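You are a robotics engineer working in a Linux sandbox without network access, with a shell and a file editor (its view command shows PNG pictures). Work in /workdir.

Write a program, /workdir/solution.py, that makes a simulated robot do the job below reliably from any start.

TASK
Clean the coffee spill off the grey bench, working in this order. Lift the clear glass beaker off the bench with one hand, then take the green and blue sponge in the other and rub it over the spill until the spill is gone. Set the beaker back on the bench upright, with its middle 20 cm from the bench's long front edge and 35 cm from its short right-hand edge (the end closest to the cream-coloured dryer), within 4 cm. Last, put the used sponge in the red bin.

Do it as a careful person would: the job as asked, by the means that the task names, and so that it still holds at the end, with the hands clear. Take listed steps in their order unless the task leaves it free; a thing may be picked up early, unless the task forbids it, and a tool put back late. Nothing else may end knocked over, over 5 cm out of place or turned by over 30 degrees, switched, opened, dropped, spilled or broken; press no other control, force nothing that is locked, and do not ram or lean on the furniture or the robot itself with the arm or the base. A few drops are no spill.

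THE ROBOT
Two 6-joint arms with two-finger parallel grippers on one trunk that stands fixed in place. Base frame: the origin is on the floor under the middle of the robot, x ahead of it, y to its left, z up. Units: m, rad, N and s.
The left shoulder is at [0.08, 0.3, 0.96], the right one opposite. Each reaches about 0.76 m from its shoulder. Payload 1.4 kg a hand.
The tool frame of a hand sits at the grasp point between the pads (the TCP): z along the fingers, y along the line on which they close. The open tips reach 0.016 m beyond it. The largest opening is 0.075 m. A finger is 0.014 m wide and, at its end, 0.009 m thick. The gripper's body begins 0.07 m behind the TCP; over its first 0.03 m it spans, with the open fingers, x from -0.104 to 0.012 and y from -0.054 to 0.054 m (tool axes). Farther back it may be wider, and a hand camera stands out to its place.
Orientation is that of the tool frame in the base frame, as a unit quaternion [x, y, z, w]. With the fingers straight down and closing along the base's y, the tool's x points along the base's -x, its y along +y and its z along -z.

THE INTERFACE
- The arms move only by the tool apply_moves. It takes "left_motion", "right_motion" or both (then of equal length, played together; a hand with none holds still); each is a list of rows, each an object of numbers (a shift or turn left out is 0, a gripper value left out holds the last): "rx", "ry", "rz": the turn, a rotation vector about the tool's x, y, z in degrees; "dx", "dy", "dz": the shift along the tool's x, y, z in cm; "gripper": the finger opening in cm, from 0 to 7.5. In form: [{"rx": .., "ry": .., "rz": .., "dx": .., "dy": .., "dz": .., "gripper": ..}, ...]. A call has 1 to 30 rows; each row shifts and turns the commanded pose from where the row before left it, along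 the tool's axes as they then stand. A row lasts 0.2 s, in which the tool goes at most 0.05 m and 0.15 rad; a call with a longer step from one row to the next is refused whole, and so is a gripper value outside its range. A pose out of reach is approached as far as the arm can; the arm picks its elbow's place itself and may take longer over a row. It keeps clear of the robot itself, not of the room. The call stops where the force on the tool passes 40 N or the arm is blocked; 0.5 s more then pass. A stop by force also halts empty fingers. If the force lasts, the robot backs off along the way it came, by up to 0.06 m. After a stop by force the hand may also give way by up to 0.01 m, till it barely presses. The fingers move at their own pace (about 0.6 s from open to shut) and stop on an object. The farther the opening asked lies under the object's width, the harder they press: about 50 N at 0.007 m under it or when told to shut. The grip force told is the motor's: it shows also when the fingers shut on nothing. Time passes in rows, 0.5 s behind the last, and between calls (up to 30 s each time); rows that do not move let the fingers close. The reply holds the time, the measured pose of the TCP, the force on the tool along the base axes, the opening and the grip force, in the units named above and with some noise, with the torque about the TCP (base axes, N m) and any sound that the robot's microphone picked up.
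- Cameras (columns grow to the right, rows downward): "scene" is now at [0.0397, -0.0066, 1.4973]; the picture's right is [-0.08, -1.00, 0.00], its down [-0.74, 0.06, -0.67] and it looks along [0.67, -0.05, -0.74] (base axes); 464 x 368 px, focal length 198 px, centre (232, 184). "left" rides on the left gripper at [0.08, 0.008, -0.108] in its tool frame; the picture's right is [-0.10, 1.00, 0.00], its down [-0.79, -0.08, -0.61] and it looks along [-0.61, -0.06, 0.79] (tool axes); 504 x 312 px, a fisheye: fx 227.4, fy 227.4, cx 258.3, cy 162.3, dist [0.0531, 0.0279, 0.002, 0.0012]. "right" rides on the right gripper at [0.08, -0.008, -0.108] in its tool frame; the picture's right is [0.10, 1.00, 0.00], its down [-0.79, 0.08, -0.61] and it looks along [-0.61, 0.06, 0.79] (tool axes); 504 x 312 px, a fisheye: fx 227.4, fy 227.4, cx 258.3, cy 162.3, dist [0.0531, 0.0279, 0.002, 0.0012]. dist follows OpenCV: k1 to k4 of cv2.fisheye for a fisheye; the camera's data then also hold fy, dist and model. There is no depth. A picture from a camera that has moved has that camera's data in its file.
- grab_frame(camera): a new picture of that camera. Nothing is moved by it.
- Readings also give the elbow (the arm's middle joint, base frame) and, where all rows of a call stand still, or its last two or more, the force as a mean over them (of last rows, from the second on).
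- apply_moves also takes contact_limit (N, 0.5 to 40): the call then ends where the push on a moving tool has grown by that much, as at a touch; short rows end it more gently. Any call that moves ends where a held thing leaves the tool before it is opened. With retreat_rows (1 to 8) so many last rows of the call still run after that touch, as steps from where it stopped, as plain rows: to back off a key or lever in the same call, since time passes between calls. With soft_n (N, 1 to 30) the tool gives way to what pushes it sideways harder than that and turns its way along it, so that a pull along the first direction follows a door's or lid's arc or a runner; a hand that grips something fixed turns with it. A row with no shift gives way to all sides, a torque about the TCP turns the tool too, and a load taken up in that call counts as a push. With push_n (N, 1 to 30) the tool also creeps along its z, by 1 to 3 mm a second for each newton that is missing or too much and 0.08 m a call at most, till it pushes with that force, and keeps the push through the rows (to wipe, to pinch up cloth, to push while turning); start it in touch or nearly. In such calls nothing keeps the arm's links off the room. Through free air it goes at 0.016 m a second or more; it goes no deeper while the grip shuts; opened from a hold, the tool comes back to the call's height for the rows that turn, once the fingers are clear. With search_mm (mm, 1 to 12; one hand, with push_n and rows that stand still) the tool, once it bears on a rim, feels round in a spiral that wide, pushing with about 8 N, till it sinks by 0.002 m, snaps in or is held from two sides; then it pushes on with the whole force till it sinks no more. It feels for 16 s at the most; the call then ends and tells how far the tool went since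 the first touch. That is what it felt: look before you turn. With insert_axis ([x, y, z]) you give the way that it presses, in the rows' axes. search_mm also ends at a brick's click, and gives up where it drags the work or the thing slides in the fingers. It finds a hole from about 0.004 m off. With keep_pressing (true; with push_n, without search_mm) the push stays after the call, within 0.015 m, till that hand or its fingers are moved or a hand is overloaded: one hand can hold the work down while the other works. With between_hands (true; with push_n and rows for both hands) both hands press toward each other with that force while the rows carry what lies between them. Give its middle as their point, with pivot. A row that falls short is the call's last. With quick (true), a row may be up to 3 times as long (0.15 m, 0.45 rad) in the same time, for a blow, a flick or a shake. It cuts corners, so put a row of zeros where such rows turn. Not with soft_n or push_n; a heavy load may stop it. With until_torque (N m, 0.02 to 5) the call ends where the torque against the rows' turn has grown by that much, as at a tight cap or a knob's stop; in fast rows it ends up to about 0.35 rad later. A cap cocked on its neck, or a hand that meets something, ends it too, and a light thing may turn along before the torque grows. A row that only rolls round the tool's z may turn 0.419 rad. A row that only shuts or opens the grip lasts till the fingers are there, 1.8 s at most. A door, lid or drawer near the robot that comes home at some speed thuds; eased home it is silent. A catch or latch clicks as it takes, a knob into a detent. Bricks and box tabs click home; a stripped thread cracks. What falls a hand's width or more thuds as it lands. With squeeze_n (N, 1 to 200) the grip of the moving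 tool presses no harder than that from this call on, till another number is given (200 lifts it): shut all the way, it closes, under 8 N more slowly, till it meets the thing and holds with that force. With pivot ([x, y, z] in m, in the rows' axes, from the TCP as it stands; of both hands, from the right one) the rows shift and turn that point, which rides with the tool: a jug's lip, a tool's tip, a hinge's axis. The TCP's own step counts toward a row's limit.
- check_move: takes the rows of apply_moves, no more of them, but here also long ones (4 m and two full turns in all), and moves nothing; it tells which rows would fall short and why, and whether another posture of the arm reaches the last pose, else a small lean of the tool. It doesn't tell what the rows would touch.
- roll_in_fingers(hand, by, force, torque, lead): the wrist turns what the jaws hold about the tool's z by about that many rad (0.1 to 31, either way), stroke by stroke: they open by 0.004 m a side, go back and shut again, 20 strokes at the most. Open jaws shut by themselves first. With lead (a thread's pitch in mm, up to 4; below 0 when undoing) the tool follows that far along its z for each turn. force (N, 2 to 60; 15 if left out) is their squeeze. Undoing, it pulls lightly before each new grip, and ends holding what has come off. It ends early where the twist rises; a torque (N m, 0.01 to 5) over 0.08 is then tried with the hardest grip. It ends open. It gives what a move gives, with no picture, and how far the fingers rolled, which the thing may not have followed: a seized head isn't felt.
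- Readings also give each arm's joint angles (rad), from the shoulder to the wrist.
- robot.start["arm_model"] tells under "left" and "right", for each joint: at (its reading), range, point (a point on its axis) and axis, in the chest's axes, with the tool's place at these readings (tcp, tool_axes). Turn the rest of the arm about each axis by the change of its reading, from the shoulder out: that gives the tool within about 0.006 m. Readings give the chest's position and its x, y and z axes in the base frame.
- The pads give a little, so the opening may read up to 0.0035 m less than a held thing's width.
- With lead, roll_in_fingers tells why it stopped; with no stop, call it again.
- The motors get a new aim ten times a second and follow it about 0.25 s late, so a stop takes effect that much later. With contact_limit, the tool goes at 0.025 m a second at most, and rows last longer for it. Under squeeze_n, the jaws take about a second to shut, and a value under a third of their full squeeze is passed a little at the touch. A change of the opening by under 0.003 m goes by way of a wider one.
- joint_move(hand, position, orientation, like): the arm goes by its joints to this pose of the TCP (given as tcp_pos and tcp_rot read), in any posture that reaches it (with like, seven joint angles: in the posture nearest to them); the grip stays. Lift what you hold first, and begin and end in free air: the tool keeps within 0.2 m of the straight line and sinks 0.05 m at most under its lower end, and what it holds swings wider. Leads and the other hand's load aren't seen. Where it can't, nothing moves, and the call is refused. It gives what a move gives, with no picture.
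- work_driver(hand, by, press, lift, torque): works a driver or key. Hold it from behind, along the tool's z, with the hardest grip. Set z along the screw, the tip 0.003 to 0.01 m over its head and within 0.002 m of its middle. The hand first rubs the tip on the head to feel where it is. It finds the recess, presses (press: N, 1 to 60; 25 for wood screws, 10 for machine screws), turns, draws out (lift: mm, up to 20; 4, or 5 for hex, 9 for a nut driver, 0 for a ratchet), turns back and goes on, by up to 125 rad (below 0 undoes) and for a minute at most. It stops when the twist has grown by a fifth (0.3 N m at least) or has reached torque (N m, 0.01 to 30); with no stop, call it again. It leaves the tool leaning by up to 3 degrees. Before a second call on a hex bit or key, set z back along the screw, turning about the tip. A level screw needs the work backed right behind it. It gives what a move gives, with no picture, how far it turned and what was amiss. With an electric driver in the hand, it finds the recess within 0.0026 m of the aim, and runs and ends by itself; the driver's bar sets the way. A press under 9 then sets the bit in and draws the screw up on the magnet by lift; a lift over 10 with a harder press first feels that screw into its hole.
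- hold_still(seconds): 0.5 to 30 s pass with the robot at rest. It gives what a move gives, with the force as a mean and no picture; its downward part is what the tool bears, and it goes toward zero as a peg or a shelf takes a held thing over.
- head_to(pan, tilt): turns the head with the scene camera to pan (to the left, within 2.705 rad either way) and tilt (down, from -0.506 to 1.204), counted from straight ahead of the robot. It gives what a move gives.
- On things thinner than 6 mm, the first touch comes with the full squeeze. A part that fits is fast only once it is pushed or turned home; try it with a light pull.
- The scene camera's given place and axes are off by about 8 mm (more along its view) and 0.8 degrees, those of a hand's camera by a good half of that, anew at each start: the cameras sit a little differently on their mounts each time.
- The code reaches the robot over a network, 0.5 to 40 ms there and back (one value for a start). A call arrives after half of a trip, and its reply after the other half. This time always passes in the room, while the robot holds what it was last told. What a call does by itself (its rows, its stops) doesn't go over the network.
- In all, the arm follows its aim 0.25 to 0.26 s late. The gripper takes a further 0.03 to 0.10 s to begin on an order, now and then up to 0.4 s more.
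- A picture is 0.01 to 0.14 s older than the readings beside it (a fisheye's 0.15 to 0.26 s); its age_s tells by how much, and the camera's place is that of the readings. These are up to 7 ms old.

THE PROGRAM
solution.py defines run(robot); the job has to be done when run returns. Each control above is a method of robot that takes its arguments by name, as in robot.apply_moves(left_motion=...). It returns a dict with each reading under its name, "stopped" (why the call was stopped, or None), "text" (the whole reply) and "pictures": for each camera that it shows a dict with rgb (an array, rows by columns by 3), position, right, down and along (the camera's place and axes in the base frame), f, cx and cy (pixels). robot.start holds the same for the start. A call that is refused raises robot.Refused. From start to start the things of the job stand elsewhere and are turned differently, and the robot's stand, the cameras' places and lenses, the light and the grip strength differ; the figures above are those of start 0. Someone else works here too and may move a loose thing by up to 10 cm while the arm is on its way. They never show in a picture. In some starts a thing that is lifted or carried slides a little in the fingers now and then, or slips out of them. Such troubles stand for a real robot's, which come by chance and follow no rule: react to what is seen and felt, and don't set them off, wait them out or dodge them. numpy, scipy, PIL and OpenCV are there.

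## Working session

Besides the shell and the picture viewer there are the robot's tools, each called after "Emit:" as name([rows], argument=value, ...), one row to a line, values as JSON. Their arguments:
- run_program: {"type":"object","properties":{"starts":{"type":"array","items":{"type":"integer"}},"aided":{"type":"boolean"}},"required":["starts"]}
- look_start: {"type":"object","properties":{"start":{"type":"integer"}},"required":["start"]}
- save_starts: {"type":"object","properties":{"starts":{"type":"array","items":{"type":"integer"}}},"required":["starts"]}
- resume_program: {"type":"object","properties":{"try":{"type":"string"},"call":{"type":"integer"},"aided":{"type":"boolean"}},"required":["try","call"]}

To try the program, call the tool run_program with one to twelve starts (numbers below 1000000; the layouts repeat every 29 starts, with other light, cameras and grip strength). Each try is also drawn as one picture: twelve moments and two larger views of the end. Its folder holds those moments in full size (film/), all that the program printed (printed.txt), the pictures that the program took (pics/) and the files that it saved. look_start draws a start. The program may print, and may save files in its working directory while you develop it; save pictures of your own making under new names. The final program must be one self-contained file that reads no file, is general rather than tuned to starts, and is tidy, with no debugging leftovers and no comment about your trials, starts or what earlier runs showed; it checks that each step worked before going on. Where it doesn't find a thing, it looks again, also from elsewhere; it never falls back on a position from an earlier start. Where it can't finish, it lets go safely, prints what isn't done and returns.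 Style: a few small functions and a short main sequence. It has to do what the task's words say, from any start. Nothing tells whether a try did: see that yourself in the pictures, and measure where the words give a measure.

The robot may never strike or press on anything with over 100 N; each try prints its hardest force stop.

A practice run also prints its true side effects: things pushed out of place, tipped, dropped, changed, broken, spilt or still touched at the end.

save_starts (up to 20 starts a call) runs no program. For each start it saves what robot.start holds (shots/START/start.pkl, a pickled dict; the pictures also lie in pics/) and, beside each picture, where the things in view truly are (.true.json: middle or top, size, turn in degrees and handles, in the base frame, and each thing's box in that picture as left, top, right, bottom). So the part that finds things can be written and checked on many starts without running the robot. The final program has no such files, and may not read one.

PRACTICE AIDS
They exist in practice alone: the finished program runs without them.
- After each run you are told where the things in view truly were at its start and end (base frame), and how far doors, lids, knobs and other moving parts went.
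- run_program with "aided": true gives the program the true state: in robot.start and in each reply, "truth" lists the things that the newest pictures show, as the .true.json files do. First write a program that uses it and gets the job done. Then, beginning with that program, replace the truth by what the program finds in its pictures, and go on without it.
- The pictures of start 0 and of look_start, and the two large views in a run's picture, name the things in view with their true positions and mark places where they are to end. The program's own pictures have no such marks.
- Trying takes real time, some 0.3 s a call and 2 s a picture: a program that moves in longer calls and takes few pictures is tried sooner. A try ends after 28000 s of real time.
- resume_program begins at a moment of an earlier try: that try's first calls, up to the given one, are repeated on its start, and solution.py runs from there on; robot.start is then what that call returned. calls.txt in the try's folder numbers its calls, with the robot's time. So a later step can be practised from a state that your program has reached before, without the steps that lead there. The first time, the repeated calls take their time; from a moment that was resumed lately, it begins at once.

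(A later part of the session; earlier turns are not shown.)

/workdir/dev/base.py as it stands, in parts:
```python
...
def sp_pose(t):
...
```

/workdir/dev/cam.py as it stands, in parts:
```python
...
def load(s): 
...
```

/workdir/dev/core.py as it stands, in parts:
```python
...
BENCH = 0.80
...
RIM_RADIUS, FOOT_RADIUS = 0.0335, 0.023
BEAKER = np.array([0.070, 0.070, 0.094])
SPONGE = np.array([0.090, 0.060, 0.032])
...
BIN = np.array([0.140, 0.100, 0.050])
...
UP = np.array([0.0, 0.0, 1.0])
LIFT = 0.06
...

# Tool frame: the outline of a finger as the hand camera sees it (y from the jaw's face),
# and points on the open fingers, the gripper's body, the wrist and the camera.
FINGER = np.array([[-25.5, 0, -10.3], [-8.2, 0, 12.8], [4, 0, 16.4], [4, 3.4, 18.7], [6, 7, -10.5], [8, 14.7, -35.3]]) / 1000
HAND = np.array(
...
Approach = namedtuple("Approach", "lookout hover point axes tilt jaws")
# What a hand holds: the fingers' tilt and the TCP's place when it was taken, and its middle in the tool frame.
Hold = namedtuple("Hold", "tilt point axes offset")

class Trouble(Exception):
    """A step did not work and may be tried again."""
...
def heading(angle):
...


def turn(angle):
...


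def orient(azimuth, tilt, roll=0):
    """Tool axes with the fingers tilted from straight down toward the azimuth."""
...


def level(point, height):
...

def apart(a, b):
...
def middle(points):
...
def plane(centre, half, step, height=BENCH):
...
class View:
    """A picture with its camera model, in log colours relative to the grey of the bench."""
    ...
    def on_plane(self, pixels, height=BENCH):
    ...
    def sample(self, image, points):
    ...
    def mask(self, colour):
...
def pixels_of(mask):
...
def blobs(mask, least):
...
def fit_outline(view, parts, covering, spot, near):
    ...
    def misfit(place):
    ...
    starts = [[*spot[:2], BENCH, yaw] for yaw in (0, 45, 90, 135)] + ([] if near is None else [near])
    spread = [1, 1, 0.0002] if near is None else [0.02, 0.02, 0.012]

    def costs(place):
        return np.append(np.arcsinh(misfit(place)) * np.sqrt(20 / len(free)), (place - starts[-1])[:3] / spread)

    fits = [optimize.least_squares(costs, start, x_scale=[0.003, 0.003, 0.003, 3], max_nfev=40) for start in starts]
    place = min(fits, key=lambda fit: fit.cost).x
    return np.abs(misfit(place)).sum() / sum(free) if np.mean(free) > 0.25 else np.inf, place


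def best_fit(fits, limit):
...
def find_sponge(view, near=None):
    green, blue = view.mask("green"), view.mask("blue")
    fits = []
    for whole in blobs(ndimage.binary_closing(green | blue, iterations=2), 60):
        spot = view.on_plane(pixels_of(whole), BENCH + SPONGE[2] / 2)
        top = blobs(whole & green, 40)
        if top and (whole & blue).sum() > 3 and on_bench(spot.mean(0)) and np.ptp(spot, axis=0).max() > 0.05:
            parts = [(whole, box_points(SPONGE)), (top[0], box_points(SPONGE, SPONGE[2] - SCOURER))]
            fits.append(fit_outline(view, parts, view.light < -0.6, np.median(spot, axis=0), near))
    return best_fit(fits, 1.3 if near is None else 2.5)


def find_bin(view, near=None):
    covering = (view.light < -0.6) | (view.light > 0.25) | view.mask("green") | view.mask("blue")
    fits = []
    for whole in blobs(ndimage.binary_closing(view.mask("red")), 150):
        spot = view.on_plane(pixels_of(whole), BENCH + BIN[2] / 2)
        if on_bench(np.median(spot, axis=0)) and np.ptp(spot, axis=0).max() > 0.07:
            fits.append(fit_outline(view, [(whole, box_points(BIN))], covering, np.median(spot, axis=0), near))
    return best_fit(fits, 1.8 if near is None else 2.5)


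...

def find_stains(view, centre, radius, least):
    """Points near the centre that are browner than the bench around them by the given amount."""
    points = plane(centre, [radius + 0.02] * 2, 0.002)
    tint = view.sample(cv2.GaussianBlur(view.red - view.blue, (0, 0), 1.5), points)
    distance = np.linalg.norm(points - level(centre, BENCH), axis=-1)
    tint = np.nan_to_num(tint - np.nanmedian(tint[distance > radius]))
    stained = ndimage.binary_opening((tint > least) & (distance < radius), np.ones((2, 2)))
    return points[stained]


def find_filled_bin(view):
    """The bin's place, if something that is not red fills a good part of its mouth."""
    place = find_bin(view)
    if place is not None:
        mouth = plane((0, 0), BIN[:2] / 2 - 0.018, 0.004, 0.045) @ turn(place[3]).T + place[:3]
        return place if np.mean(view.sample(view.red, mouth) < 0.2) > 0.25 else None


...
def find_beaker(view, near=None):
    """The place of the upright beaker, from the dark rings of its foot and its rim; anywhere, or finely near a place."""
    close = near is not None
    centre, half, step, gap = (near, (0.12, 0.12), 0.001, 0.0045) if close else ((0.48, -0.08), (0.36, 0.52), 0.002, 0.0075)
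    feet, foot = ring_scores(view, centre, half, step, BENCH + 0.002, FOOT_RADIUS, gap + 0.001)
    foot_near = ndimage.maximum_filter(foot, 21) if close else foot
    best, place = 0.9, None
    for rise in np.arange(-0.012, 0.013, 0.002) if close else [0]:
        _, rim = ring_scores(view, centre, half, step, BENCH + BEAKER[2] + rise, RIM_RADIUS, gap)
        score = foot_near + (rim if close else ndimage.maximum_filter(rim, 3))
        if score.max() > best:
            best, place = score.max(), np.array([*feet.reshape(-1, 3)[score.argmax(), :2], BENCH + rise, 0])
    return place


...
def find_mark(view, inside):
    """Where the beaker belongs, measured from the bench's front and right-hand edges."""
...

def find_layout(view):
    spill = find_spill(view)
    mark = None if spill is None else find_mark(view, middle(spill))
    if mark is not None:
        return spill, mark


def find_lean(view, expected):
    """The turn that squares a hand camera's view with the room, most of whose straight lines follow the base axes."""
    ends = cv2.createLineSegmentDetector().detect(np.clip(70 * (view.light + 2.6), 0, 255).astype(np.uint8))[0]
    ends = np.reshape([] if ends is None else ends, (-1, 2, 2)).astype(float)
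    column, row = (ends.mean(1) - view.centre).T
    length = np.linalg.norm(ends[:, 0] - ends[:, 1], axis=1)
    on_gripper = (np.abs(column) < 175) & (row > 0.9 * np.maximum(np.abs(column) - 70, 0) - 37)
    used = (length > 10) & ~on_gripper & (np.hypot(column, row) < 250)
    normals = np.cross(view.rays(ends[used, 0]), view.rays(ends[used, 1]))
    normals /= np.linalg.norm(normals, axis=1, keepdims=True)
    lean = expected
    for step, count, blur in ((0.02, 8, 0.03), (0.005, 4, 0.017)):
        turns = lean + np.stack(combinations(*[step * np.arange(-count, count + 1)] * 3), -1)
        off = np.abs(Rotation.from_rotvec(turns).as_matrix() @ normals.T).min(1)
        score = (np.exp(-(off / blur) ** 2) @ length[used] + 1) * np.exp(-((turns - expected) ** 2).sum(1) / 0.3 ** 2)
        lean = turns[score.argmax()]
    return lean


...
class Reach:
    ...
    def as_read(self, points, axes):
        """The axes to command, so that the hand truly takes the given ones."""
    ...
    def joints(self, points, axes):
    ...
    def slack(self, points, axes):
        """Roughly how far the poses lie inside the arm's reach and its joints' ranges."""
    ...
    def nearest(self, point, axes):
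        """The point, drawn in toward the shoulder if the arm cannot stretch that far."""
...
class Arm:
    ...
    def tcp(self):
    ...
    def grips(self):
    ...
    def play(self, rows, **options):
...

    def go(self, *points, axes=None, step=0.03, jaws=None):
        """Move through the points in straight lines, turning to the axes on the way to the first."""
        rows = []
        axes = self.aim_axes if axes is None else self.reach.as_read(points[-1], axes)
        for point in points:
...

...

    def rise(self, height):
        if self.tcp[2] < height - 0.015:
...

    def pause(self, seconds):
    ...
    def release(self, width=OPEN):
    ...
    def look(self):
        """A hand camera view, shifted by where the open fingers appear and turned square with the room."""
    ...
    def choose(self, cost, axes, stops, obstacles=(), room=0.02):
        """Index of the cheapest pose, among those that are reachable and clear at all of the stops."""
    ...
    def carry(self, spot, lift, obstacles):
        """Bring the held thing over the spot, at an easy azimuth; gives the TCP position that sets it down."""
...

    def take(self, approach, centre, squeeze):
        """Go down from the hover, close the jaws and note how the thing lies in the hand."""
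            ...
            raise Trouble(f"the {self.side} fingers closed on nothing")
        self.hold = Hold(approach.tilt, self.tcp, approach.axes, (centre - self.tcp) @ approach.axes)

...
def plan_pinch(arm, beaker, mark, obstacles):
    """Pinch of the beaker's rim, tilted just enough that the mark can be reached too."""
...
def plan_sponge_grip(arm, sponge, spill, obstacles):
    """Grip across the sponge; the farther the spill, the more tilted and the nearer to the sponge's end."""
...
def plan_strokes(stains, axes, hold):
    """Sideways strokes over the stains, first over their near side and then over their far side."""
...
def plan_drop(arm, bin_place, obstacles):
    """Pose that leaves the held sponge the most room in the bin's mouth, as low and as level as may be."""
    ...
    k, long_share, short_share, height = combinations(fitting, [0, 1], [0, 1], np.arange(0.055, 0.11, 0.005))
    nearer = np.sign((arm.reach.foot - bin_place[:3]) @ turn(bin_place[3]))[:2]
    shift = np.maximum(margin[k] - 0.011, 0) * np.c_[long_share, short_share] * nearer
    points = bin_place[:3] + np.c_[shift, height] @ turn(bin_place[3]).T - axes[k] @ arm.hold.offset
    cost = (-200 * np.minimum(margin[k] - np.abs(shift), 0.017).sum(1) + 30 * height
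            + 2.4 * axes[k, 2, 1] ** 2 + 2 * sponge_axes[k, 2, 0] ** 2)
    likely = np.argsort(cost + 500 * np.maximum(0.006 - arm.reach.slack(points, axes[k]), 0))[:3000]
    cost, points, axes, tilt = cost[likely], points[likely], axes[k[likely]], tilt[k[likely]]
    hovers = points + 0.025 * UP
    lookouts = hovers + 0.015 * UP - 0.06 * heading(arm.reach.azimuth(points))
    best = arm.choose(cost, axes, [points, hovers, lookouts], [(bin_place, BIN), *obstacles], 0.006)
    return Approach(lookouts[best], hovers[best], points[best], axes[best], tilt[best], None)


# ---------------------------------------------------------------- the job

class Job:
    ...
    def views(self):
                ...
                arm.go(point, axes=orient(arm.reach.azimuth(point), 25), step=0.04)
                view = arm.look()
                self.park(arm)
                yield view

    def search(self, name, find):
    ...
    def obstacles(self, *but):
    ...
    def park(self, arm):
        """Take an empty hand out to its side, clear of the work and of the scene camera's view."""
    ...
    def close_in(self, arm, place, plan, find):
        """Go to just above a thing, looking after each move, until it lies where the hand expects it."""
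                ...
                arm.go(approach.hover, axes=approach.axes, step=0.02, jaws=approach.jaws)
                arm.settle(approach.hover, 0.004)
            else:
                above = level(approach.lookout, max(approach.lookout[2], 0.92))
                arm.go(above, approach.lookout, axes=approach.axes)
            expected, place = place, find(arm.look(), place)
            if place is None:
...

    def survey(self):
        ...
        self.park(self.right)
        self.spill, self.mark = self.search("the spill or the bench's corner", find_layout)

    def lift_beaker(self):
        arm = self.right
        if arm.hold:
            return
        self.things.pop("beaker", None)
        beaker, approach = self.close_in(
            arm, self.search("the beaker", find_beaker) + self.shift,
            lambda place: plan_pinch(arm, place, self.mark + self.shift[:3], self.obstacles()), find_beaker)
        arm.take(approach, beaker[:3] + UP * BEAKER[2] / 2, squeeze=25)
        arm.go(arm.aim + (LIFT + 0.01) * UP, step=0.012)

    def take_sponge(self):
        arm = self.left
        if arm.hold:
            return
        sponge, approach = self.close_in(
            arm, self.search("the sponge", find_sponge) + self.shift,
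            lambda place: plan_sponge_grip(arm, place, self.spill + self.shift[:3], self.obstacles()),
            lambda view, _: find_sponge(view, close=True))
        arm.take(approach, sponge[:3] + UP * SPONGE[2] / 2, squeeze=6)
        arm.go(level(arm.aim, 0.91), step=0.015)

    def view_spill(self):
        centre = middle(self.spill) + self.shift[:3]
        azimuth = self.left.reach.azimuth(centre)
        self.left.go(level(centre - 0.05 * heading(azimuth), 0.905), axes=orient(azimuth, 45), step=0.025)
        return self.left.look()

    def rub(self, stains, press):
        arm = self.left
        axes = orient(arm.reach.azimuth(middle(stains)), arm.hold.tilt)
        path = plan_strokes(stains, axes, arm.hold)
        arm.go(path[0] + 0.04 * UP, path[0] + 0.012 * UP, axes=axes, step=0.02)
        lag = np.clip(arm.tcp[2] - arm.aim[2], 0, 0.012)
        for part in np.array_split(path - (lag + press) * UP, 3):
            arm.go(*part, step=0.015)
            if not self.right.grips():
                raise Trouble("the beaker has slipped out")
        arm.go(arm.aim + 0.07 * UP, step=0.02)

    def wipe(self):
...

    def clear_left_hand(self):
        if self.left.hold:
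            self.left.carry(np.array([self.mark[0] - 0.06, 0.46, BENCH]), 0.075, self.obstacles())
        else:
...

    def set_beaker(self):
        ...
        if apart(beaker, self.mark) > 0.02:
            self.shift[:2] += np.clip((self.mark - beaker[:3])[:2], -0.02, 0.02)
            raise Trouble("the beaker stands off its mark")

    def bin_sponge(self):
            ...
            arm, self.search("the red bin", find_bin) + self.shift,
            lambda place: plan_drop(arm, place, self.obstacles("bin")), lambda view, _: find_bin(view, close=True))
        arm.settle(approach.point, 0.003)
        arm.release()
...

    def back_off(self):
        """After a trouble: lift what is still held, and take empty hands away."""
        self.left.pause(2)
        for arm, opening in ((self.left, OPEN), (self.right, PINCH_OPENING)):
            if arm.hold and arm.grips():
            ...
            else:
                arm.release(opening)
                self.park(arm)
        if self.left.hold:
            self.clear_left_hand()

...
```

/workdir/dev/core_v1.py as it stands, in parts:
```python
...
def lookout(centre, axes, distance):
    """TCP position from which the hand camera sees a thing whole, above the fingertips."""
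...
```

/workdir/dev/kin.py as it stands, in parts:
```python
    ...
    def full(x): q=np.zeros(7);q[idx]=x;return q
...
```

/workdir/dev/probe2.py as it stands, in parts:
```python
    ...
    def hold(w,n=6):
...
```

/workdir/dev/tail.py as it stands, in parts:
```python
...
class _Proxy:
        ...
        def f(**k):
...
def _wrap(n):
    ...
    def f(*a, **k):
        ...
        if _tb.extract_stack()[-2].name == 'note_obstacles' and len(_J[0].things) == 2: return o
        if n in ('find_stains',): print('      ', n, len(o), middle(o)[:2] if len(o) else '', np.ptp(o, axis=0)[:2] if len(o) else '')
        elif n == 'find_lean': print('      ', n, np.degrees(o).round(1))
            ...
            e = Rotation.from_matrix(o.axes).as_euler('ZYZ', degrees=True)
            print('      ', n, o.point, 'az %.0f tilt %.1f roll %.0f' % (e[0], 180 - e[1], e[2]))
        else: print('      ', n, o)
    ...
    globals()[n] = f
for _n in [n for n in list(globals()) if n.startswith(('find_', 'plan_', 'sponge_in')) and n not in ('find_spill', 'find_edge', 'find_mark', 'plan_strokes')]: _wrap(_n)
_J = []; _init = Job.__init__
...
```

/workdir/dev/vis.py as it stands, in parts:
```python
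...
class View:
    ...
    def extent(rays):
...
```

```bash
cd /workdir/dev && python3 - <<'EOF'
s=open('core.py').read()
s=s.replace("return np.abs(misfit(place)).sum() / sum(free) if","return np.minimum(np.abs(misfit(place)), 4).sum() / sum(free) if")
open('core.py','w').write(s)
EOF
python3 t23.py b | grep start17; cat cam.py | head -30; cat > t24.py <<'EOF'
from lg import *
from cam import load
last=[];cb=core.best_fit
def bf(f,l): last[:]=sorted([round(float(x[0]),1) for x in f]);return cb(f,l)
core.best_fit=bf
E=[]
for s in list(range(15))+[44]+list(range(16,39)):
    d,th=load(s);v=View(d['pictures']['scene'])
    o=f'{s:2d}';e=[]
    for n,f in(('sponge',find_sponge),('reject bin',find_bin),('lab beaker',find_beaker)):
        p=f(v);x=np.full(2,np.nan) if p is None else (p[:2]-th[n]['centre'][:2])*1000
        e.append(x);o+=' %-11s'%x.round()
        if p is not None and n=='sponge': o+=' yaw %3.0f'%((p[3]-sp_pose(th[n])[1]+90)%180-90)
        if p is not None and n=='reject bin': o+=' yaw %3.0f'%((p[3]-th[n]['yaw'])%180-90)
        if n!='lab beaker':o+=' %-10s'%last
    lay=find_layout(v);goal=np.array(th['pass bin']['centre'][:2])-[.16,.617] if 'pass bin' in th else np.full(2,np.nan)
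    x=(lay[1][:2]-goal)*1000 if lay else np.full(2,np.nan);e.append(x);o+=' mark %-11s'%x.round()
    x=(middle(lay[0])[:2]-goal)*1000 if lay else np.full(2,np.nan);e.append(x);o+=' spill %-11s %s'%(x.round(),lay and (np.ptp(lay[0],axis=0)[:2]*1000).round())
    o+=' bin at %s'%np.array(th['reject bin']['centre'][:2]).__mul__(100)
    E.append(e);print(o)
E=np.array(E)
print(np.nanmean(E,0).T);print(np.nanstd(E,0).T);print('mark-beaker',np.nanmean(E[:,3]-E[:,2],0),np.nanstd(E[:,3]-E[:,2],0))
EOF
python3 t24.py
```

```text
013_start17 121 bin_sponge | [-2.7 -3.1 19.3]     yaw   1.7 err 0.45 | [-3.8 -1.1 19.7]     yaw   0.0 err 0.41 d 0.06 held dz -24.0 0.5s
013_start17 125 bin_sponge | [ 10.3 -45.2  56.9]  yaw  89.8 err inf | [-0.  -5.  30.9]     yaw  -0.0 err 0.76 d 0.02 held dz -29.0 0.3s
013_start17 134 bin_sponge | [-5.  -6.4 20.4]     yaw   1.3 err 0.38 | [-5.2 -4.9 20.4]     yaw   0.6 err 0.49 d 0.06 held dz -27.0 0.4s
013_start17 148 bin_sponge | [-5.1 -6.2 21.2]     yaw   0.4 err 0.55 | [-5.4 -4.4 20.6]     yaw  -0.2 err 0.44 d 0.06 held dz -27.0 0.4s
import numpy as np,cv2,json,pickle
def load(s): 
    d=pickle.load(open(f'/workdir/shots/{s}/start.pkl','rb'))
    th={}
    for c in ['left','right','scene']:
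        for t in json.load(open(f'/workdir/shots/{s}/pics/000_{c}.true.json'))['things']: th[t['name']]=t
    return d,th
def axes(p): return np.array([p['right'],p['down'],p['along']],float)
def proj(p,P,A=None,pos=None):
    A=axes(p) if A is None else A; pos=p['position'] if pos is None else pos
    c=(np.asarray(P)-pos)@A.T
    if 'dist' in p:
        r=np.hypot(c[...,0],c[...,1]);t=np.arctan2(r,c[...,2]);k=p['dist']
        s=t*(1+k[0]*t**2+k[1]*t**4+k[2]*t**6+k[3]*t**8)/np.maximum(r,1e-9)
    else: s=1/c[...,2]
    return np.stack([p['cx']+p['f']*s*c[...,0],p['cy']+p.get('fy',p['f'])*s*c[...,1]],-1)
def top(p,z,x0=.15,x1=1.1,y0=-.65,y1=.65,res=.002):
    xs=np.arange(x1,x0,-res);ys=np.arange(y1,y0,-res)
    X,Y=np.meshgrid(xs,ys,indexing='ij')
    uv=proj(p,np.stack([X,Y,X*0+z],-1)).astype(np.float32)-.5
    return cv2.remap(p['rgb'],uv[...,0],uv[...,1],cv2.INTER_CUBIC),X,Y
 0 [-2.  9.]   yaw  -0 [0.4]      [ 4. 10.]   yaw   0 [0.3]      [-4.  3.]   mark [-3.  4.]   spill [-3. 66.]   [83. 96.] bin at [70.2 21. ]
 1 [ 1. -2.]   yaw   1 [0.6]      [5. 0.]     yaw  -0 [0.4]      [ 0. -3.]   mark [nan nan]   spill [nan nan]   None bin at [51.8 24.9]
 2 [23. 22.]   yaw   1 [0.4]      [28. 29.]   yaw  -1 [0.3]      [19. 28.]   mark [21. 30.]   spill [19. 84.]   [78. 95.] bin at [63.5 29.5]
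 3 [  1. -14.] yaw   1 [0.2]      [ -4. -15.] yaw  -0 [0.4]      [-2. -4.]   mark [nan nan]   spill [nan nan]   [80. 95.] bin at [65.  29.9]
 4 [1. 7.]     yaw   2 [0.4]      [-3. 12.]   yaw   2 [0.3]      [ 5. 14.]   mark [nan nan]   spill [nan nan]   None bin at [74.1 23.1]
 5 [9. 7.]     yaw   0 [0.4]      [13.  7.]   yaw   1 [0.2]      [5. 7.]     mark [nan nan]   spill [nan nan]   None bin at [68.9 14.2]
 6 [-4. -8.]   yaw   1 [0.5]      [-1. -3.]   yaw   1 [0.4]      [ 1. -9.]   mark [-4. -8.]   spill [-4. 52.]   [82. 96.] bin at [68.2 25. ]
 7 [12.  8.]   yaw  -1 [0.4]      [20.  3.]   yaw  -0 [0.3]      [3. 2.]     mark [ 5. -2.]   spill [ 7. 62.]   [82. 97.] bin at [71.1 17.4]
 8 [-3.  1.]   yaw   2 [0.6]      [-9.  1.]   yaw   4 [0.5]      [-2.  9.]   mark [nan nan]   spill [nan nan]   None bin at [70.1 27.6]
 9 [-8. -8.]   yaw  -1 [0.4]      [-10.  -8.] yaw   1 [0.8]      [-15.  -5.] mark [-9.  3.]   spill [-17.  55.] [74. 95.] bin at [66.  13.1]
10 [ 0. 13.]   yaw   1 [0.3]      [ 3. 16.]   yaw   1 [0.4]      [-4. 17.]   mark [-1. 21.]   spill [-1. 75.]   [82. 92.] bin at [73.1 13.1]
11 [-18.  -9.] yaw   3 [0.6]      [-30. -14.] yaw  -3 [0.8]      [-17.  -4.] mark [-13.   3.] spill [-27.  51.] [73. 89.] bin at [78.2 21.9]
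12 [  9. -12.] yaw  -1 [0.3]      [  8. -18.] yaw  -0 [0.2]      [  3. -10.] mark [nan nan]   spill [nan nan]   None bin at [75.8 19.1]
13 [15. 14.]   yaw   2 [0.3]      [22.  5.]   yaw  -1 [0.5]      [1. 8.]     mark [8. 8.]     spill [ 6. 68.]   [77. 97.] bin at [69.  23.9]
14 [-9. 16.]   yaw   0 [0.4]      [-10.  18.] yaw   1 [0.3]      [-9. 20.]   mark [nan nan]   spill [nan nan]   None bin at [63.4 26. ]
44 [-3.  4.]   yaw  -1 [0.4]      [-6.  3.]   yaw  -1 [0.3]      [-6. 12.]   mark [-1. 13.]   spill [-9. 67.]   [73. 95.] bin at [61.3 18. ]
16 [ 8. -2.]   yaw  -1 [0.4]      [7. 0.]     yaw   2 [0.4]      [ 8. -3.]   mark [ 8. -0.]   spill [ 8. 58.]   [76. 89.] bin at [62.7 13.9]
17 [ 2. 14.]   yaw  -1 [0.5]      [ 8. 14.]   yaw   2 [0.4]      [2. 7.]     mark [nan nan]   spill [nan nan]   [47. 91.] bin at [79.5 25.5]
18 [ 4. 10.]   yaw   1 [0.3]      [10. 14.]   yaw   2 [0.3]      [13.  9.]   mark [ 7. 10.]   spill [ 9. 70.]   [85. 94.] bin at [69.3  9.6]
19 [-2. -5.]   yaw  -0 [0.5]      [-9. -6.]   yaw   2 [0.4]      [-12.   0.] mark [nan nan]   spill [nan nan]   None bin at [67.7 27.8]
20 [-2. 14.]   yaw   1 [0.4]      [-0. 20.]   yaw   3 [0.4]      [ 5. 10.]   mark [3. 9.]     spill [ 1. 71.]   [79. 88.] bin at [67.8 25. ]
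21 [7. 8.]     yaw  -0 [0.5]      [14. 11.]   yaw   1 [0.3]      [5. 5.]     mark [5. 8.]     spill [ 5. 68.]   [77. 95.] bin at [65.6 26.5]
22 [2. 8.]     yaw   0 [0.4]      [1. 9.]     yaw  -1 [0.3]      [-4. 20.]   mark [ 0. 26.]   spill [-4. 72.]   [76. 91.] bin at [68.6 21.7]
23 [-9.  4.]   yaw   0 [0.5]      [-6.  4.]   yaw   0 [0.3]      [-8. -4.]   mark [-9. -5.]   spill [-9. 61.]   [85. 99.] bin at [56.3 27.3]
24 [15.  7.]   yaw   0 [0.5]      [21. 11.]   yaw   2 [0.3]      [15.  4.]   mark [nan nan]   spill [nan nan]   [56. 92.] bin at [61.6 28.3]
25 [12. -5.]   yaw  -1 [0.4]      [ 7. -2.]   yaw  -0 [0.3]      [14.  4.]   mark [nan nan]   spill [nan nan]   [80. 91.] bin at [59.6 29.2]
26 [ 6. 15.]   yaw   2 [0.3]      [ 7. 17.]   yaw   1 [0.3]      [ 8. 17.]   mark [ 8. 23.]   spill [ 4. 77.]   [76. 94.] bin at [74.5 26.7]
27 [-7. -7.]   yaw  -1 [0.8]      [-11.  -9.] yaw  -1 [0.3]      [-8. -3.]   mark [nan nan]   spill [nan nan]   None bin at [59.3 29.4]
28 [6. 2.]     yaw  -1 [0.3]      [ 9. 21.]   yaw  77 [1.3]      [-4. 15.]   mark [ 7. 19.]   spill [-1. 67.]   [74. 95.] bin at [50.4 33. ]
29 [-7. 15.]   yaw   0 [0.4]      [-3. 16.]   yaw   1 [0.3]      [-10.  15.] mark [-5. 17.]   spill [-9. 73.]   [79. 95.] bin at [70.2 21. ]
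30 [ -1. -16.] yaw   1 [0.4]      [  1. -13.] yaw  -0 [0.4]      [  0. -11.] mark [nan nan]   spill [nan nan]   None bin at [51.8 24.9]
31 [4. 1.]     yaw   1 [0.4]      [9. 5.]     yaw  -1 [0.2]      [1. 0.]     mark [ 2. -1.]   spill [-0. 61.]   [74. 94.] bin at [63.5 29.5]
32 [-6.  5.]   yaw   1 [0.3]      [-11.   8.] yaw   1 [0.5]      [ 0. 10.]   mark [nan nan]   spill [nan nan]   [56. 90.] bin at [65.  29.9]
33 [3. 0.]     yaw   1 [0.4]      [-2. -1.]   yaw   1 [0.4]      [-1.  8.]   mark [nan nan]   spill [nan nan]   None bin at [74.1 23.1]
34 [-13.  -4.] yaw   1 [0.5]      [-23.  -5.] yaw   2 [0.5]      [-13.   3.] mark [nan nan]   spill [nan nan]   None bin at [68.9 14.2]
35 [-10. -13.] yaw  -1 [0.3]      [-18. -17.] yaw   3 [0.4]      [-7. -5.]   mark [nan nan]   spill [nan nan]   None bin at [68.2 25. ]
36 [2. 8.]     yaw   1 [0.3]      [ 1. 12.]   yaw   1 [0.3]      [ 9. 12.]   mark [nan nan]   spill [nan nan]   None bin at [71.1 17.4]
37 [ 1. -4.]   yaw  -0 [0.4]      [ 4. -4.]   yaw   3 [0.4]      [-2. -9.]   mark [nan nan]   spill [nan nan]   None bin at [70.1 27.6]
38 [12. -2.]   yaw  -1 [0.5]      [11. -6.]   yaw   0 [0.8]      [ 1. -3.]   mark [6. 4.]     spill [-2. 58.]   [69. 94.] bin at [66.  13.1]
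[[ 1.3  1.4 -0.3  1.8 -1.3]
 [ 2.6  3.7  4.8  9.2 65.9]]
[[ 8.3 12.   8.1  7.7  9.9]
 [ 9.4 11.4  9.3 10.4  8.3]]
mark-beaker [2.1 2.5] [3.8 3.1]
```

```bash
cd /workdir/dev && cat > t25.py <<'EOF'
from lg import *
from cam import load
def rs(view, centre, half, step, height, radius, gap, glare):
    pad = int(np.ceil((radius + gap) / step)) + 1
    points = plane(centre, np.add(half, pad * step), step, height)
    light = view.sample(view.light, points)
    def at(shift):
        i, j = np.round(shift[:2] / step).astype(int) + pad
        return light[i:i + light.shape[0] - 2 * pad, j:j + light.shape[1] - 2 * pad]
    sc=0
    for way in heading(np.arange(0, 360, 10.0)):
        inner,ring,outer=(at(way*r) for r in (radius-gap,radius,radius+gap))
        dip=np.clip(np.nan_to_num(np.minimum(inner,outer)-ring)/.15,-1,1)
        if glare: dip=np.where((inner>.25)&(inner-outer>.2),np.maximum(dip,glare),dip)
        sc=sc+dip
    return points[pad:-pad, pad:-pad], sc/36
cases=[]
for s in list(range(15))+[44]+list(range(16,39)):
    d,th=load(s);cases.append((s,d['pictures']['scene'],th['lab beaker']['centre']))
for d in sorted(glob.glob('/workdir/runs/013*')):
    for i,l in enumerate(pickle.load(open(d+'/log.pkl','rb'))):
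        if l['call']=='grab_frame' and 'scene' in l['pictures'] and l['where'][0] in('set_beaker',):
            cases.append((d[-7:]+'#%d'%i,l['pictures']['scene'],[t for t in l['truth'] if t['name']=='lab beaker'][0]['centre']))
for s,p,c in cases:
    v=View(p);o=str(s)
    _,rim=rs(v,(0.48, -0.08), (0.36, 0.52), 0.002,BENCH+BEAKER[2],RIM_RADIUS,.0075,0);rim=ndimage.maximum_filter(rim,3)
    for g in (0,.6):
        P,f=rs(v,(0.48, -0.08), (0.36, 0.52), 0.002,BENCH+.002,FOOT_RADIUS,.0085,g)
        near=np.linalg.norm(P[...,:2]-c[:2],axis=-1)<.05;S=f+rim
        k=np.where(near,S,-9).argmax()
        o+=' | %.2f (f %.2f r %.2f) false %.2f off %s'%(S[near].max(),f.flat[k],rim.flat[k],S[~near].max(),((P.reshape(-1,3)[k]-c)[:2]*1000).round())
    sp=[]
    for gl in (9,.2):
        b=[x for x in blobs(v.mask('brown')|(v.light>gl),30) if (x&v.mask('brown')).sum()>30 and apart(v.on_plane(pixels_of(x)).mean(0),(.5,.06))<.2]
        sp.append((np.ptp(v.on_plane(pixels_of(b[0])),axis=0)[:2]*1000).round() if b else None)
    print(o,*sp)
EOF
python3 t25.py
```

```text
0 | 1.78 (f 1.00 r 0.78) false 0.30 off [-4.  3.] | 1.78 (f 1.00 r 0.78) false 0.35 off [-4.  3.] [83. 96.] [83. 96.]
1 | 1.35 (f 0.76 r 0.59) false 0.28 off [ 0. -3.] | 1.35 (f 0.76 r 0.59) false 0.53 off [ 0. -3.] [84. 98.] [84. 98.]
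2 | 1.69 (f 1.00 r 0.69) false 0.30 off [19. 28.] | 1.69 (f 1.00 r 0.69) false 0.32 off [19. 28.] [78. 95.] [78. 95.]
3 | 1.60 (f 1.00 r 0.60) false 0.33 off [-2. -4.] | 1.60 (f 1.00 r 0.60) false 0.49 off [-2. -4.] [80. 95.] [80. 95.]
4 | 1.58 (f 1.00 r 0.58) false 0.34 off [ 5. 14.] | 1.58 (f 1.00 r 0.58) false 0.35 off [ 5. 14.] None None
5 | 1.20 (f 0.90 r 0.29) false 0.30 off [5. 7.] | 1.20 (f 0.90 r 0.29) false 0.30 off [5. 7.] [83. 95.] [83. 95.]
6 | 1.58 (f 0.90 r 0.68) false 0.35 off [ 1. -9.] | 1.58 (f 0.90 r 0.68) false 0.41 off [ 1. -9.] [82. 96.] [82. 96.]
7 | 1.74 (f 1.00 r 0.75) false 0.31 off [3. 2.] | 1.74 (f 1.00 r 0.75) false 0.31 off [3. 2.] [82. 97.] [82. 97.]
8 | 1.23 (f 0.87 r 0.36) false 0.23 off [-2.  9.] | 1.23 (f 0.87 r 0.36) false 0.33 off [-2.  9.] [71. 89.] [71. 89.]
9 | 1.55 (f 1.00 r 0.55) false 0.23 off [-15.  -5.] | 1.55 (f 1.00 r 0.55) false 0.30 off [-15.  -5.] [74. 95.] [76. 95.]
10 | 1.71 (f 1.00 r 0.71) false 0.29 off [-4. 17.] | 1.71 (f 1.00 r 0.71) false 0.34 off [-4. 17.] [82. 92.] [82. 92.]
11 | 1.52 (f 0.81 r 0.71) false 0.22 off [-17.  -4.] | 1.52 (f 0.81 r 0.71) false 0.25 off [-17.  -4.] [73. 89.] [73. 89.]
12 | 1.29 (f 0.95 r 0.34) false 0.28 off [  3. -10.] | 1.29 (f 0.95 r 0.34) false 0.51 off [  3. -10.] [77. 93.] [77. 93.]
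13 | 1.65 (f 0.99 r 0.67) false 0.35 off [1. 8.] | 1.65 (f 0.99 r 0.67) false 0.42 off [1. 8.] [77. 97.] [77. 97.]
14 | 1.75 (f 0.99 r 0.75) false 0.22 off [-9. 20.] | 1.75 (f 0.99 r 0.75) false 0.26 off [-9. 20.] [78. 96.] [78. 96.]
44 | 1.48 (f 0.98 r 0.50) false 0.30 off [-6. 12.] | 1.48 (f 0.98 r 0.50) false 0.41 off [-6. 12.] [73. 95.] [75. 95.]
16 | 1.75 (f 1.00 r 0.75) false 0.24 off [ 8. -3.] | 1.75 (f 1.00 r 0.75) false 0.24 off [ 8. -3.] None None
17 | 1.27 (f 0.91 r 0.36) false 0.33 off [2. 7.] | 1.27 (f 0.91 r 0.36) false 0.38 off [2. 7.] [47. 91.] [47. 91.]
18 | 1.55 (f 0.88 r 0.67) false 0.29 off [13.  9.] | 1.55 (f 0.88 r 0.67) false 0.36 off [13.  9.] [85. 94.] [85. 94.]
19 | 1.49 (f 0.81 r 0.68) false 0.31 off [-12.   0.] | 1.49 (f 0.81 r 0.68) false 0.31 off [-12.   0.] [74. 87.] [74. 87.]
20 | 1.76 (f 0.99 r 0.77) false 0.21 off [ 5. 10.] | 1.76 (f 0.99 r 0.77) false 0.24 off [ 5. 10.] [79. 88.] [79. 88.]
21 | 1.61 (f 0.94 r 0.67) false 0.30 off [5. 5.] | 1.61 (f 0.94 r 0.67) false 0.38 off [5. 5.] [77. 95.] [78. 95.]
22 | 1.72 (f 1.00 r 0.72) false 0.25 off [-4. 20.] | 1.72 (f 1.00 r 0.72) false 0.40 off [-4. 20.] [76. 91.] [76. 91.]
23 | 1.60 (f 0.94 r 0.66) false 0.31 off [-8. -4.] | 1.60 (f 0.94 r 0.66) false 0.32 off [-8. -4.] [85. 99.] [85. 99.]
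24 | 1.45 (f 0.98 r 0.47) false 0.27 off [15.  4.] | 1.45 (f 0.98 r 0.47) false 0.30 off [15.  4.] [56. 92.] [56. 92.]
25 | 1.65 (f 1.00 r 0.65) false 0.56 off [14.  4.] | 1.65 (f 1.00 r 0.65) false 0.56 off [14.  4.] [80. 91.] [80. 92.]
26 | 1.66 (f 0.95 r 0.70) false 0.25 off [ 8. 17.] | 1.66 (f 0.95 r 0.70) false 0.29 off [ 8. 17.] [76. 94.] [76. 94.]
27 | 1.80 (f 0.87 r 0.93) false 0.38 off [-8. -3.] | 1.80 (f 0.87 r 0.93) false 0.61 off [-8. -3.] [78. 97.] [78. 97.]
28 | 1.59 (f 0.97 r 0.62) false 0.31 off [-4. 15.] | 1.59 (f 0.97 r 0.62) false 0.31 off [-4. 15.] [74. 95.] [74. 95.]
29 | 1.85 (f 1.00 r 0.85) false 0.32 off [-10.  15.] | 1.85 (f 1.00 r 0.85) false 0.32 off [-10.  15.] [79. 95.] [79. 95.]
30 | 1.67 (f 0.93 r 0.74) false 0.27 off [  0. -11.] | 1.67 (f 0.93 r 0.74) false 0.62 off [  0. -11.] [80. 94.] [80. 94.]
31 | 1.48 (f 0.96 r 0.52) false 0.35 off [1. 0.] | 1.48 (f 0.96 r 0.52) false 0.35 off [1. 0.] [74. 94.] [76. 94.]
32 | 1.75 (f 1.00 r 0.75) false 0.25 off [ 0. 10.] | 1.75 (f 1.00 r 0.75) false 0.36 off [ 0. 10.] [56. 90.] [70. 90.]
33 | 1.45 (f 0.94 r 0.50) false 0.35 off [-1.  8.] | 1.45 (f 0.94 r 0.50) false 0.35 off [-1.  8.] None None
34 | 1.13 (f 0.87 r 0.26) false 0.26 off [-13.   3.] | 1.13 (f 0.87 r 0.26) false 0.26 off [-13.   3.] [81. 92.] [81. 92.]
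35 | 1.68 (f 0.96 r 0.73) false 0.33 off [-7. -5.] | 1.68 (f 0.96 r 0.73) false 0.40 off [-7. -5.] [80. 94.] [80. 94.]
36 | 1.15 (f 0.73 r 0.42) false 0.25 off [ 9. 12.] | 1.15 (f 0.73 r 0.42) false 0.35 off [ 9. 12.] [80. 94.] [80. 94.]
37 | 1.24 (f 0.87 r 0.36) false 0.29 off [-2. -9.] | 1.24 (f 0.87 r 0.36) false 0.31 off [-2. -9.] [74. 93.] [74. 93.]
38 | 1.51 (f 1.00 r 0.52) false 0.32 off [ 1. -3.] | 1.51 (f 1.00 r 0.52) false 0.32 off [ 1. -3.] [69. 94.] [69. 94.]
_start1#56 | 1.74 (f 1.00 r 0.74) false 0.23 off [ 2. -4.] | 1.74 (f 1.00 r 0.74) false 0.69 off [ 2. -4.] None None
start11#57 | 1.72 (f 0.90 r 0.82) false 0.22 off [-21.  -9.] | 1.72 (f 0.90 r 0.82) false 0.22 off [-21.  -9.] None None
start16#56 | 1.30 (f 0.98 r 0.32) false 0.19 off [ 8. -0.] | 1.30 (f 0.98 r 0.32) false 0.19 off [ 8. -0.] None None
start17#58 | 0.66 (f -0.01 r 0.67) false 0.17 off [1. 5.] | 0.84 (f 0.12 r 0.72) false 0.25 off [ 3. 11.] None None
start17#60 | 0.71 (f -0.01 r 0.71) false 0.14 off [5. 7.] | 1.23 (f 0.51 r 0.71) false 0.19 off [ 5. 11.] None None
start17#63 | 0.87 (f 0.21 r 0.67) false 0.17 off [-1.  3.] | 0.87 (f 0.21 r 0.67) false 0.25 off [-1.  3.] None None
start17#107 | 0.66 (f -0.03 r 0.69) false 0.18 off [2. 9.] | 1.29 (f 0.59 r 0.69) false 0.28 off [2. 9.] None None
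start17#109 | 0.52 (f -0.24 r 0.77) false 0.23 off [ 6. 11.] | 1.45 (f 0.69 r 0.77) false 0.23 off [8. 9.] None None
start17#112 | 0.87 (f 0.18 r 0.69) false 0.18 off [0. 7.] | 1.24 (f 0.55 r 0.69) false 0.27 off [0. 7.] None None
start19#66 | 1.33 (f 0.84 r 0.49) false 0.21 off [-7. -2.] | 1.33 (f 0.84 r 0.49) false 0.21 off [-7. -2.] None None
_start7#59 | 1.56 (f 1.00 r 0.56) false 0.23 off [5. 0.] | 1.56 (f 1.00 r 0.56) false 0.23 off [5. 0.] None None
```

```bash
cd /workdir/dev && python3 - <<'EOF'
s=open('core.py').read()
def rep(a,b,n=1):
    global s
    assert s.count(a)==n,(a,s.count(a))
    s=s.replace(a,b)
def between(a,b,new):
    global s
    i=s.index(a);j=s.index(b,i);s=s[:i]+new+s[j:]
rep("return best_fit(fits, 1.3 if near is None else 2.5)","return best_fit(fits, 1.0 if near is None else 2.0)")
rep("return best_fit(fits, 1.8 if near is None else 2.5)","return best_fit(fits, 1.2)")
rep("""    foot_near = ndimage.maximum_filter(foot, 21) if close else foot
    best, place = 0.9, None
""","""    foot_near = ndimage.maximum_filter(foot, 21) if close else np.maximum(foot, 0)  # glare may hide the foot
    best, place = 0.9 if close else 0.6, None
""")
between("def find_layout","def find_lean","")
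between("def find_stains","def find_filled_bin",'''def find_stains(view, centre, radius, least):
    """Points near the centre that are browner than the bench around them by the given amount."""
    points = plane(centre, [radius + 0.02] * 2, 0.002, centre[2])
    distance = np.linalg.norm(points - centre, axis=-1)
    red, blue = (view.sample(cv2.GaussianBlur(channel, (0, 0), 1.5), points) for channel in (view.red, view.blue))
    red, blue = (np.nan_to_num(tint - np.nanmedian(tint[distance > radius])) for tint in (red, blue))
    stained = (red - blue > least) & (blue < -0.5 * red) & (distance < radius)
    return points[ndimage.binary_opening(stained, np.ones((2, 2)))]


''')
between("    def go(self","    def rise",'''    def go(self, point, axes=None, step=0.03, jaws=None):
        """Move in a straight line and turn to the axes, easing in and out so that the soft arm does not swing."""
        axes = self.aim_axes if axes is None else self.reach.as_read(point, axes)
        point = self.reach.nearest(point, axes)
        way, swing = point - self.aim, Rotation.from_matrix(self.aim_axes.T @ axes).as_rotvec()
        bend = np.abs(self.reach.joints(point, axes)[0] - self.reach.joints(self.aim, self.aim_axes)[0])[2]
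        count = int(1.3 * max(np.linalg.norm(way) / step, np.linalg.norm(swing) / min(4 * step, 0.12), bend / 0.1)) + 4
        rows = []
        for share in np.diff(-np.cos(np.linspace(0, np.pi, count + 1))) / 2:
            values = [*(100 * share * way @ self.aim_axes), *np.degrees(share * swing)]
            rows.append(dict(zip(("dx", "dy", "dz", "rx", "ry", "rz"), values)))
            self.aim_axes = self.aim_axes @ Rotation.from_rotvec(share * swing).as_matrix()
        self.aim = point
        if jaws:
            rows[0]["gripper"] = 100 * jaws
        self.play(rows)

    def settle(self, point, within):
        """Shift the command until the soft arm has got to the point."""
        for gain in (1, 0.8, 0.6, 0.6):
            if np.linalg.norm(point - self.tcp) < within:
                break
            self.go(self.aim + gain * (point - self.tcp), step=0.01)
            if self.tcp[2] - max(point[2], self.aim[2]) > 0.02:
                raise Trouble(f"something is in the way of the {self.side} hand")

    def renew_aim(self):
        """Command the aim anew as a whole pose, since a stop leaves it known only roughly."""
        try:
            self.readings.update(self.robot.joint_move(
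                hand=self.side, position=list(self.aim), orientation=list(Rotation.from_matrix(self.aim_axes).as_quat()),
                like=self.readings[self.side + "_joint angles"]))
        except self.robot.Refused as refusal:
            print(refusal)

''')
between("    nearer = np.sign","# ---------------------------------------------------------------- the job",'''    nearer = np.sign((arm.reach.foot - bin_place[:3]) @ turn(bin_place[3]))[:2]
    shift = np.maximum(margin[k] - 0.011, 0) * np.c_[long_share, short_share] * nearer
    points = bin_place[:3] + np.c_[shift, height] @ turn(bin_place[3]).T - axes[k] @ arm.hold.offset
    cost = (-200 * np.minimum(margin[k] - np.abs(shift), 0.017).sum(1) + 30 * height + 2.4 * axes[k, 2, 1] ** 2
            + 2 * sponge_axes[k, 2, 0] ** 2 + 80 * np.maximum(0.035 - arm.reach.slack(points, axes[k]), 0))
    rise = np.maximum(BIN[2] + 0.02 + extent[k, 2] - height, 0.01)
    likely = np.argsort(cost)[:5000]
    cost, points, axes, tilt = cost[likely], points[likely], axes[k[likely]], tilt[k[likely]]
    hovers = points + rise[likely, None] * UP
    lookouts = hovers + 0.02 * UP - 0.06 * (axes @ SIGHT) * [1, 1, 0]
    best = arm.choose(cost, axes, [points, hovers, lookouts], [(bin_place, BIN), *obstacles], 0.012)
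    return Approach(lookouts[best], hovers[best], points[best], axes[best], tilt[best], None)


''')
rep("""# Tool frame: the outline of a finger as the hand camera sees it (y from the jaw's face),
# and points on the open fingers, the gripper's body, the wrist and the camera.
""","""# Tool frame: the hand camera's line of sight, the outline of a finger as that camera sees it (y from the jaw's
# face), and points on the open fingers, the gripper's body, the wrist and the camera.
SIGHT = np.array([-0.61, 0, 0.79])
""")
rep("""# What a hand holds: the fingers' tilt and the TCP's place when it was taken, and its middle in the tool frame.
Hold = namedtuple("Hold", "tilt point axes offset")""","""# What a hand holds: how the hand stood when it took it, its middle in the tool frame, and the bench's height for that hand.
Hold = namedtuple("Hold", "tilt point axes offset bench")""")
rep("""    def take(self, approach, centre, squeeze):""","""    def take(self, approach, place, size, squeeze):""")
rep("""        self.hold = Hold(approach.tilt, self.tcp, approach.axes, (centre - self.tcp) @ approach.axes)""",
"""        offset = (place[:3] + UP * size[2] / 2 - self.tcp) @ approach.axes
        self.hold = Hold(approach.tilt, self.tcp, approach.axes, offset, place[2])""")
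rep("""                view = arm.look()
                self.park(arm)
""","""                view = arm.look()
                view.position -= self.shift[:3]
                self.park(arm)
""")
rep("""                above = level(approach.lookout, max(approach.lookout[2], 0.92))
                arm.go(above, approach.lookout, axes=approach.axes)
""","""                if approach.lookout[2] < 0.92:
                    arm.go(level(approach.lookout, 0.93), axes=approach.axes)
                arm.go(approach.lookout, axes=approach.axes)
""")
rep("arm.settle(approach.hover, 0.004)","arm.settle(approach.hover, 0.006)")
rep("""        self.spill, self.mark = self.search("the spill or the bench's corner", find_layout)""",
"""        self.spill = self.search("the spill", find_spill)
        self.mark = self.search("the bench's corner", lambda view: find_mark(view, middle(self.spill)))""")
between("    def lift_beaker","    def clear_left_hand",'''    def lift_beaker(self):
        arm = self.right
        if arm.hold:
            return
        self.things.pop("beaker", None)
        seen = self.search("the beaker", find_beaker)
        beaker, approach = self.close_in(
            arm, seen + self.shift, lambda place: plan_pinch(arm, place, self.mark + self.shift[:3], self.obstacles()), find_beaker)
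        if apart(beaker, seen) < 0.04:
            self.shift[:2] = (beaker - seen)[:2]
        arm.take(approach, beaker, BEAKER, squeeze=25)
        arm.go(arm.aim + (LIFT + 0.01) * UP, step=0.012)

    def take_sponge(self):
        arm = self.left
        if arm.hold:
            return
        sponge, approach = self.close_in(
            arm, self.search("the sponge", find_sponge) + self.shift,
            lambda place: plan_sponge_grip(arm, place, self.spill + self.shift[:3], self.obstacles()), find_sponge)
        arm.take(approach, sponge, SPONGE, squeeze=6)
        arm.go(level(arm.aim, 0.91), step=0.015)

    def look_for_stains(self, centre, radius, least):
        arm = self.left
        azimuth = arm.reach.azimuth(centre)
        arm.go(level(centre - 0.05 * heading(azimuth), arm.hold.bench + 0.105), axes=orient(azimuth, 45), step=0.025)
        return find_stains(arm.look(), level(centre, arm.hold.bench), radius, least)

    def rub(self, stains, press):
        arm = self.left
        axes = orient(arm.reach.azimuth(middle(stains)), arm.hold.tilt)
        path = plan_strokes(stains, axes, arm.hold)
        arm.go(path[0] + 0.04 * UP, axes=axes, step=0.02)
        arm.go(path[0] + 0.012 * UP, step=0.02)
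        lag = np.clip(arm.tcp[2] - arm.aim[2], 0, 0.012)
        for point in path:
            arm.go(point - (lag + press) * UP, step=0.02)
            if not self.right.grips():
                raise Trouble("the beaker has slipped out")
        arm.go(arm.aim + 0.07 * UP, step=0.02)

    def wipe(self):
        self.lift_beaker()
        self.right.carry(self.mark + self.shift[:3] + [-0.07, -0.21, 0], LIFT, self.obstacles())
        self.take_sponge()
        if self.wet is None:
            wet = self.look_for_stains(middle(self.spill) + self.shift[:3], 0.11, 0.4)
            if len(wet) < 300:
                raise Trouble("the hand camera does not show the spill")
            self.wet = wet
        stains = self.wet
        for attempt in range(6):
            self.rub(stains, 0.012 + 0.002 * attempt)
            stains = self.look_for_stains(middle(self.wet), 0.085, 0.08)
            if len(stains) < 3:
                if attempt:
                    return
                stains = self.wet
        raise Trouble("some coffee is left")

''')
rep("0.46, BENCH]), 0.075,","0.46, BENCH]), 0.085,")
rep("""            self.shift[:2] += np.clip((self.mark - beaker[:3])[:2], -0.02, 0.02)
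""","")
rep("""            lambda place: plan_drop(arm, place, self.obstacles("bin")), lambda view, _: find_bin(view, close=True))
        arm.settle(approach.point, 0.003)""","""            lambda place: plan_drop(arm, place, self.obstacles("bin")), find_bin)
        arm.settle(approach.point, 0.005)""")
rep("""                arm.release(opening)
                self.park(arm)
        if self.left.hold:""","""                arm.release(opening)
                self.park(arm)
            arm.renew_aim()
        if self.left.hold:""")
rep("""        self.left.pause(2)
""","""        self.left.pause(1)
""")
open('core.py','w').write(s)
t=open('tail.py').read()
t=t.replace("('find_spill', 'find_edge', 'find_mark', 'plan_strokes')","('find_edge', 'plan_strokes')").replace("if n in ('find_stains',): print(","if n in ('find_stains', 'find_spill') and o is not None: print(")
t=t.replace("print('      ', n, o.point, 'az %.0f tilt %.1f roll %.0f' % (e[0], 180 - e[1], e[2]))","print('      ', n, o.point, 'az %.0f tilt %.1f roll %.0f slack %.3f' % (e[0], 180 - e[1], e[2], a[0].reach.slack(o.point, o.axes)))")
open('tail.py','w').write(t)
EOF
cat t13.py; cat mk.sh; cat summ.py
```

```text
import sys,os,time;sys.path.insert(0,'dev')
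from cam import load
from core import *
from base import sp_pose
np.set_printoptions(precision=3,suppress=True,linewidth=200)
def eul(R):
    e=Rotation.from_matrix(R).as_euler('ZYZ',degrees=True);return e[0],180-e[1],e[2]
for s in list(range(15))+[44]+list(range(16,29)):
    d,th=load(s)
    class Rb: start=d
    t0=time.time();j=Job(Rb);v=View(d['pictures']['scene']);spill=find_spill(v);mark=middle(spill)-[0,.06,0]
    b=np.array([*th['lab beaker']['centre'][:2],.8,0]);c,az=sp_pose(th['sponge']);sp=np.array([*c[:2],.8,az]);bn=np.array([*th['reject bin']['centre'][:2],.8,th['reject bin']['yaw']+90])
    bo=np.array([*(mark[:2]+[.17,-.27]),.8,0])
    ob=[(bn,BIN),(bo,BOTTLE)]
    for a in(j.left,j.right):
        p=np.array([.2,np.sign(a.reach.foot[1])*.58,.98]);a.aim_axes=orient(a.reach.azimuth(p),15)
    o=f'{s:2d} {mark[:2].round(2)} '
    vw,h,p,R,t,_=plan_pinch(j.right,b,mark,ob);o+='pinch r %.2f sw %4.0f t %.1f side %2d sl %3.0f cl %3.0f'%(apart(b,j.right.reach.foot),eul(R)[0]-j.right.reach.azimuth(b),t,np.sign((p-b[:3])@R[:,1]),1000*j.right.reach.slack(p+LIFT*UP,R),1000*clearance(p[None],R[None],ob)[0])
    vw,h,p,R,t,_=plan_sponge_grip(j.left,sp,spill,ob);o+=' | sponge r %.2f sw %4.0f t %.1f sl %3.0f cl %3.0f'%(apart(sp,j.left.reach.foot),eul(R)[0]-j.left.reach.azimuth(sp),t,1000*j.left.reach.slack(vw+.03*UP,R),1000*clearance(p[None],R[None],ob)[0])
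    hold=j.left.hold=Hold(t,p,R,(sp[:3]+UP*.016-p)@R);j.left.aim_axes=orient(20,t);t1=time.time()
    vw,h,p,R,_,_=plan_drop(j.left,bn,[(np.r_[mark,0],BEAKER)]);e=eul(R);cen=p+R@hold.offset;SA=turn(bn[3]).T@R@orient(0,t).T;loc=(cen-bn[:3])@turn(bn[3])
    m=BIN[:2]/2-.003-(abs(SA)@(SPONGE/2-.006)+.006)[:2]-abs(loc[:2])
    o+=' | drop r %.2f sw %4.0f t %2.0f roll %3.0f z %.3f m %s sl %3.0f cl %3.0f %.1fs'%(apart(bn,j.left.reach.foot),e[0]-j.left.reach.azimuth(bn),e[1],e[2],cen[2],(m*1000).round(),1000*j.left.reach.slack(p+.03*UP,R),1000*clearance(p[None],R[None],ob)[0],time.time()-t1)
    print(o)
cd /workdir; cat dev/core.py dev/tail.py > solution.py
import json,glob,pickle,os
import numpy as np
names=set()
for s in sorted(int(x) for x in os.listdir('shots')):
    if not os.path.exists(f'shots/{s}/start.pkl'): continue
    d=pickle.load(open(f'shots/{s}/start.pkl','rb'))
    th={}
    for c in ['left','right','scene']:
        for t in json.load(open(f'shots/{s}/pics/000_{c}.true.json'))['things']: th[t['name']]=t
    names|=set(th)
    def g(n,k='centre'):
        return th[n].get(k) if n in th else None
    c=np.array(g('sponge','corners'))
    e1=c[1]-c[0];e2=c[2]-c[1]
    if np.hypot(*e1[:2])<np.hypot(*e2[:2]): e1,e2=e2,e1
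    print(s,'L',np.round(d['left_tcp_pos'],2),'R',np.round(d['right_tcp_pos'],2),'bk',g('lab beaker')[:2] if g('lab beaker') else None,g('lab beaker','yaw'),g('lab beaker','size'),'sp',g('sponge'),round(np.degrees(np.arctan2(e1[1],e1[0]))%180),np.round([np.hypot(*e1[:2]),np.hypot(*e2[:2])],3),'bin',g('reject bin'),g('reject bin','yaw'),'br',g('antistatic brush'),'pass',g('pass bin'), g('pass bin','yaw'))
print(names)
```

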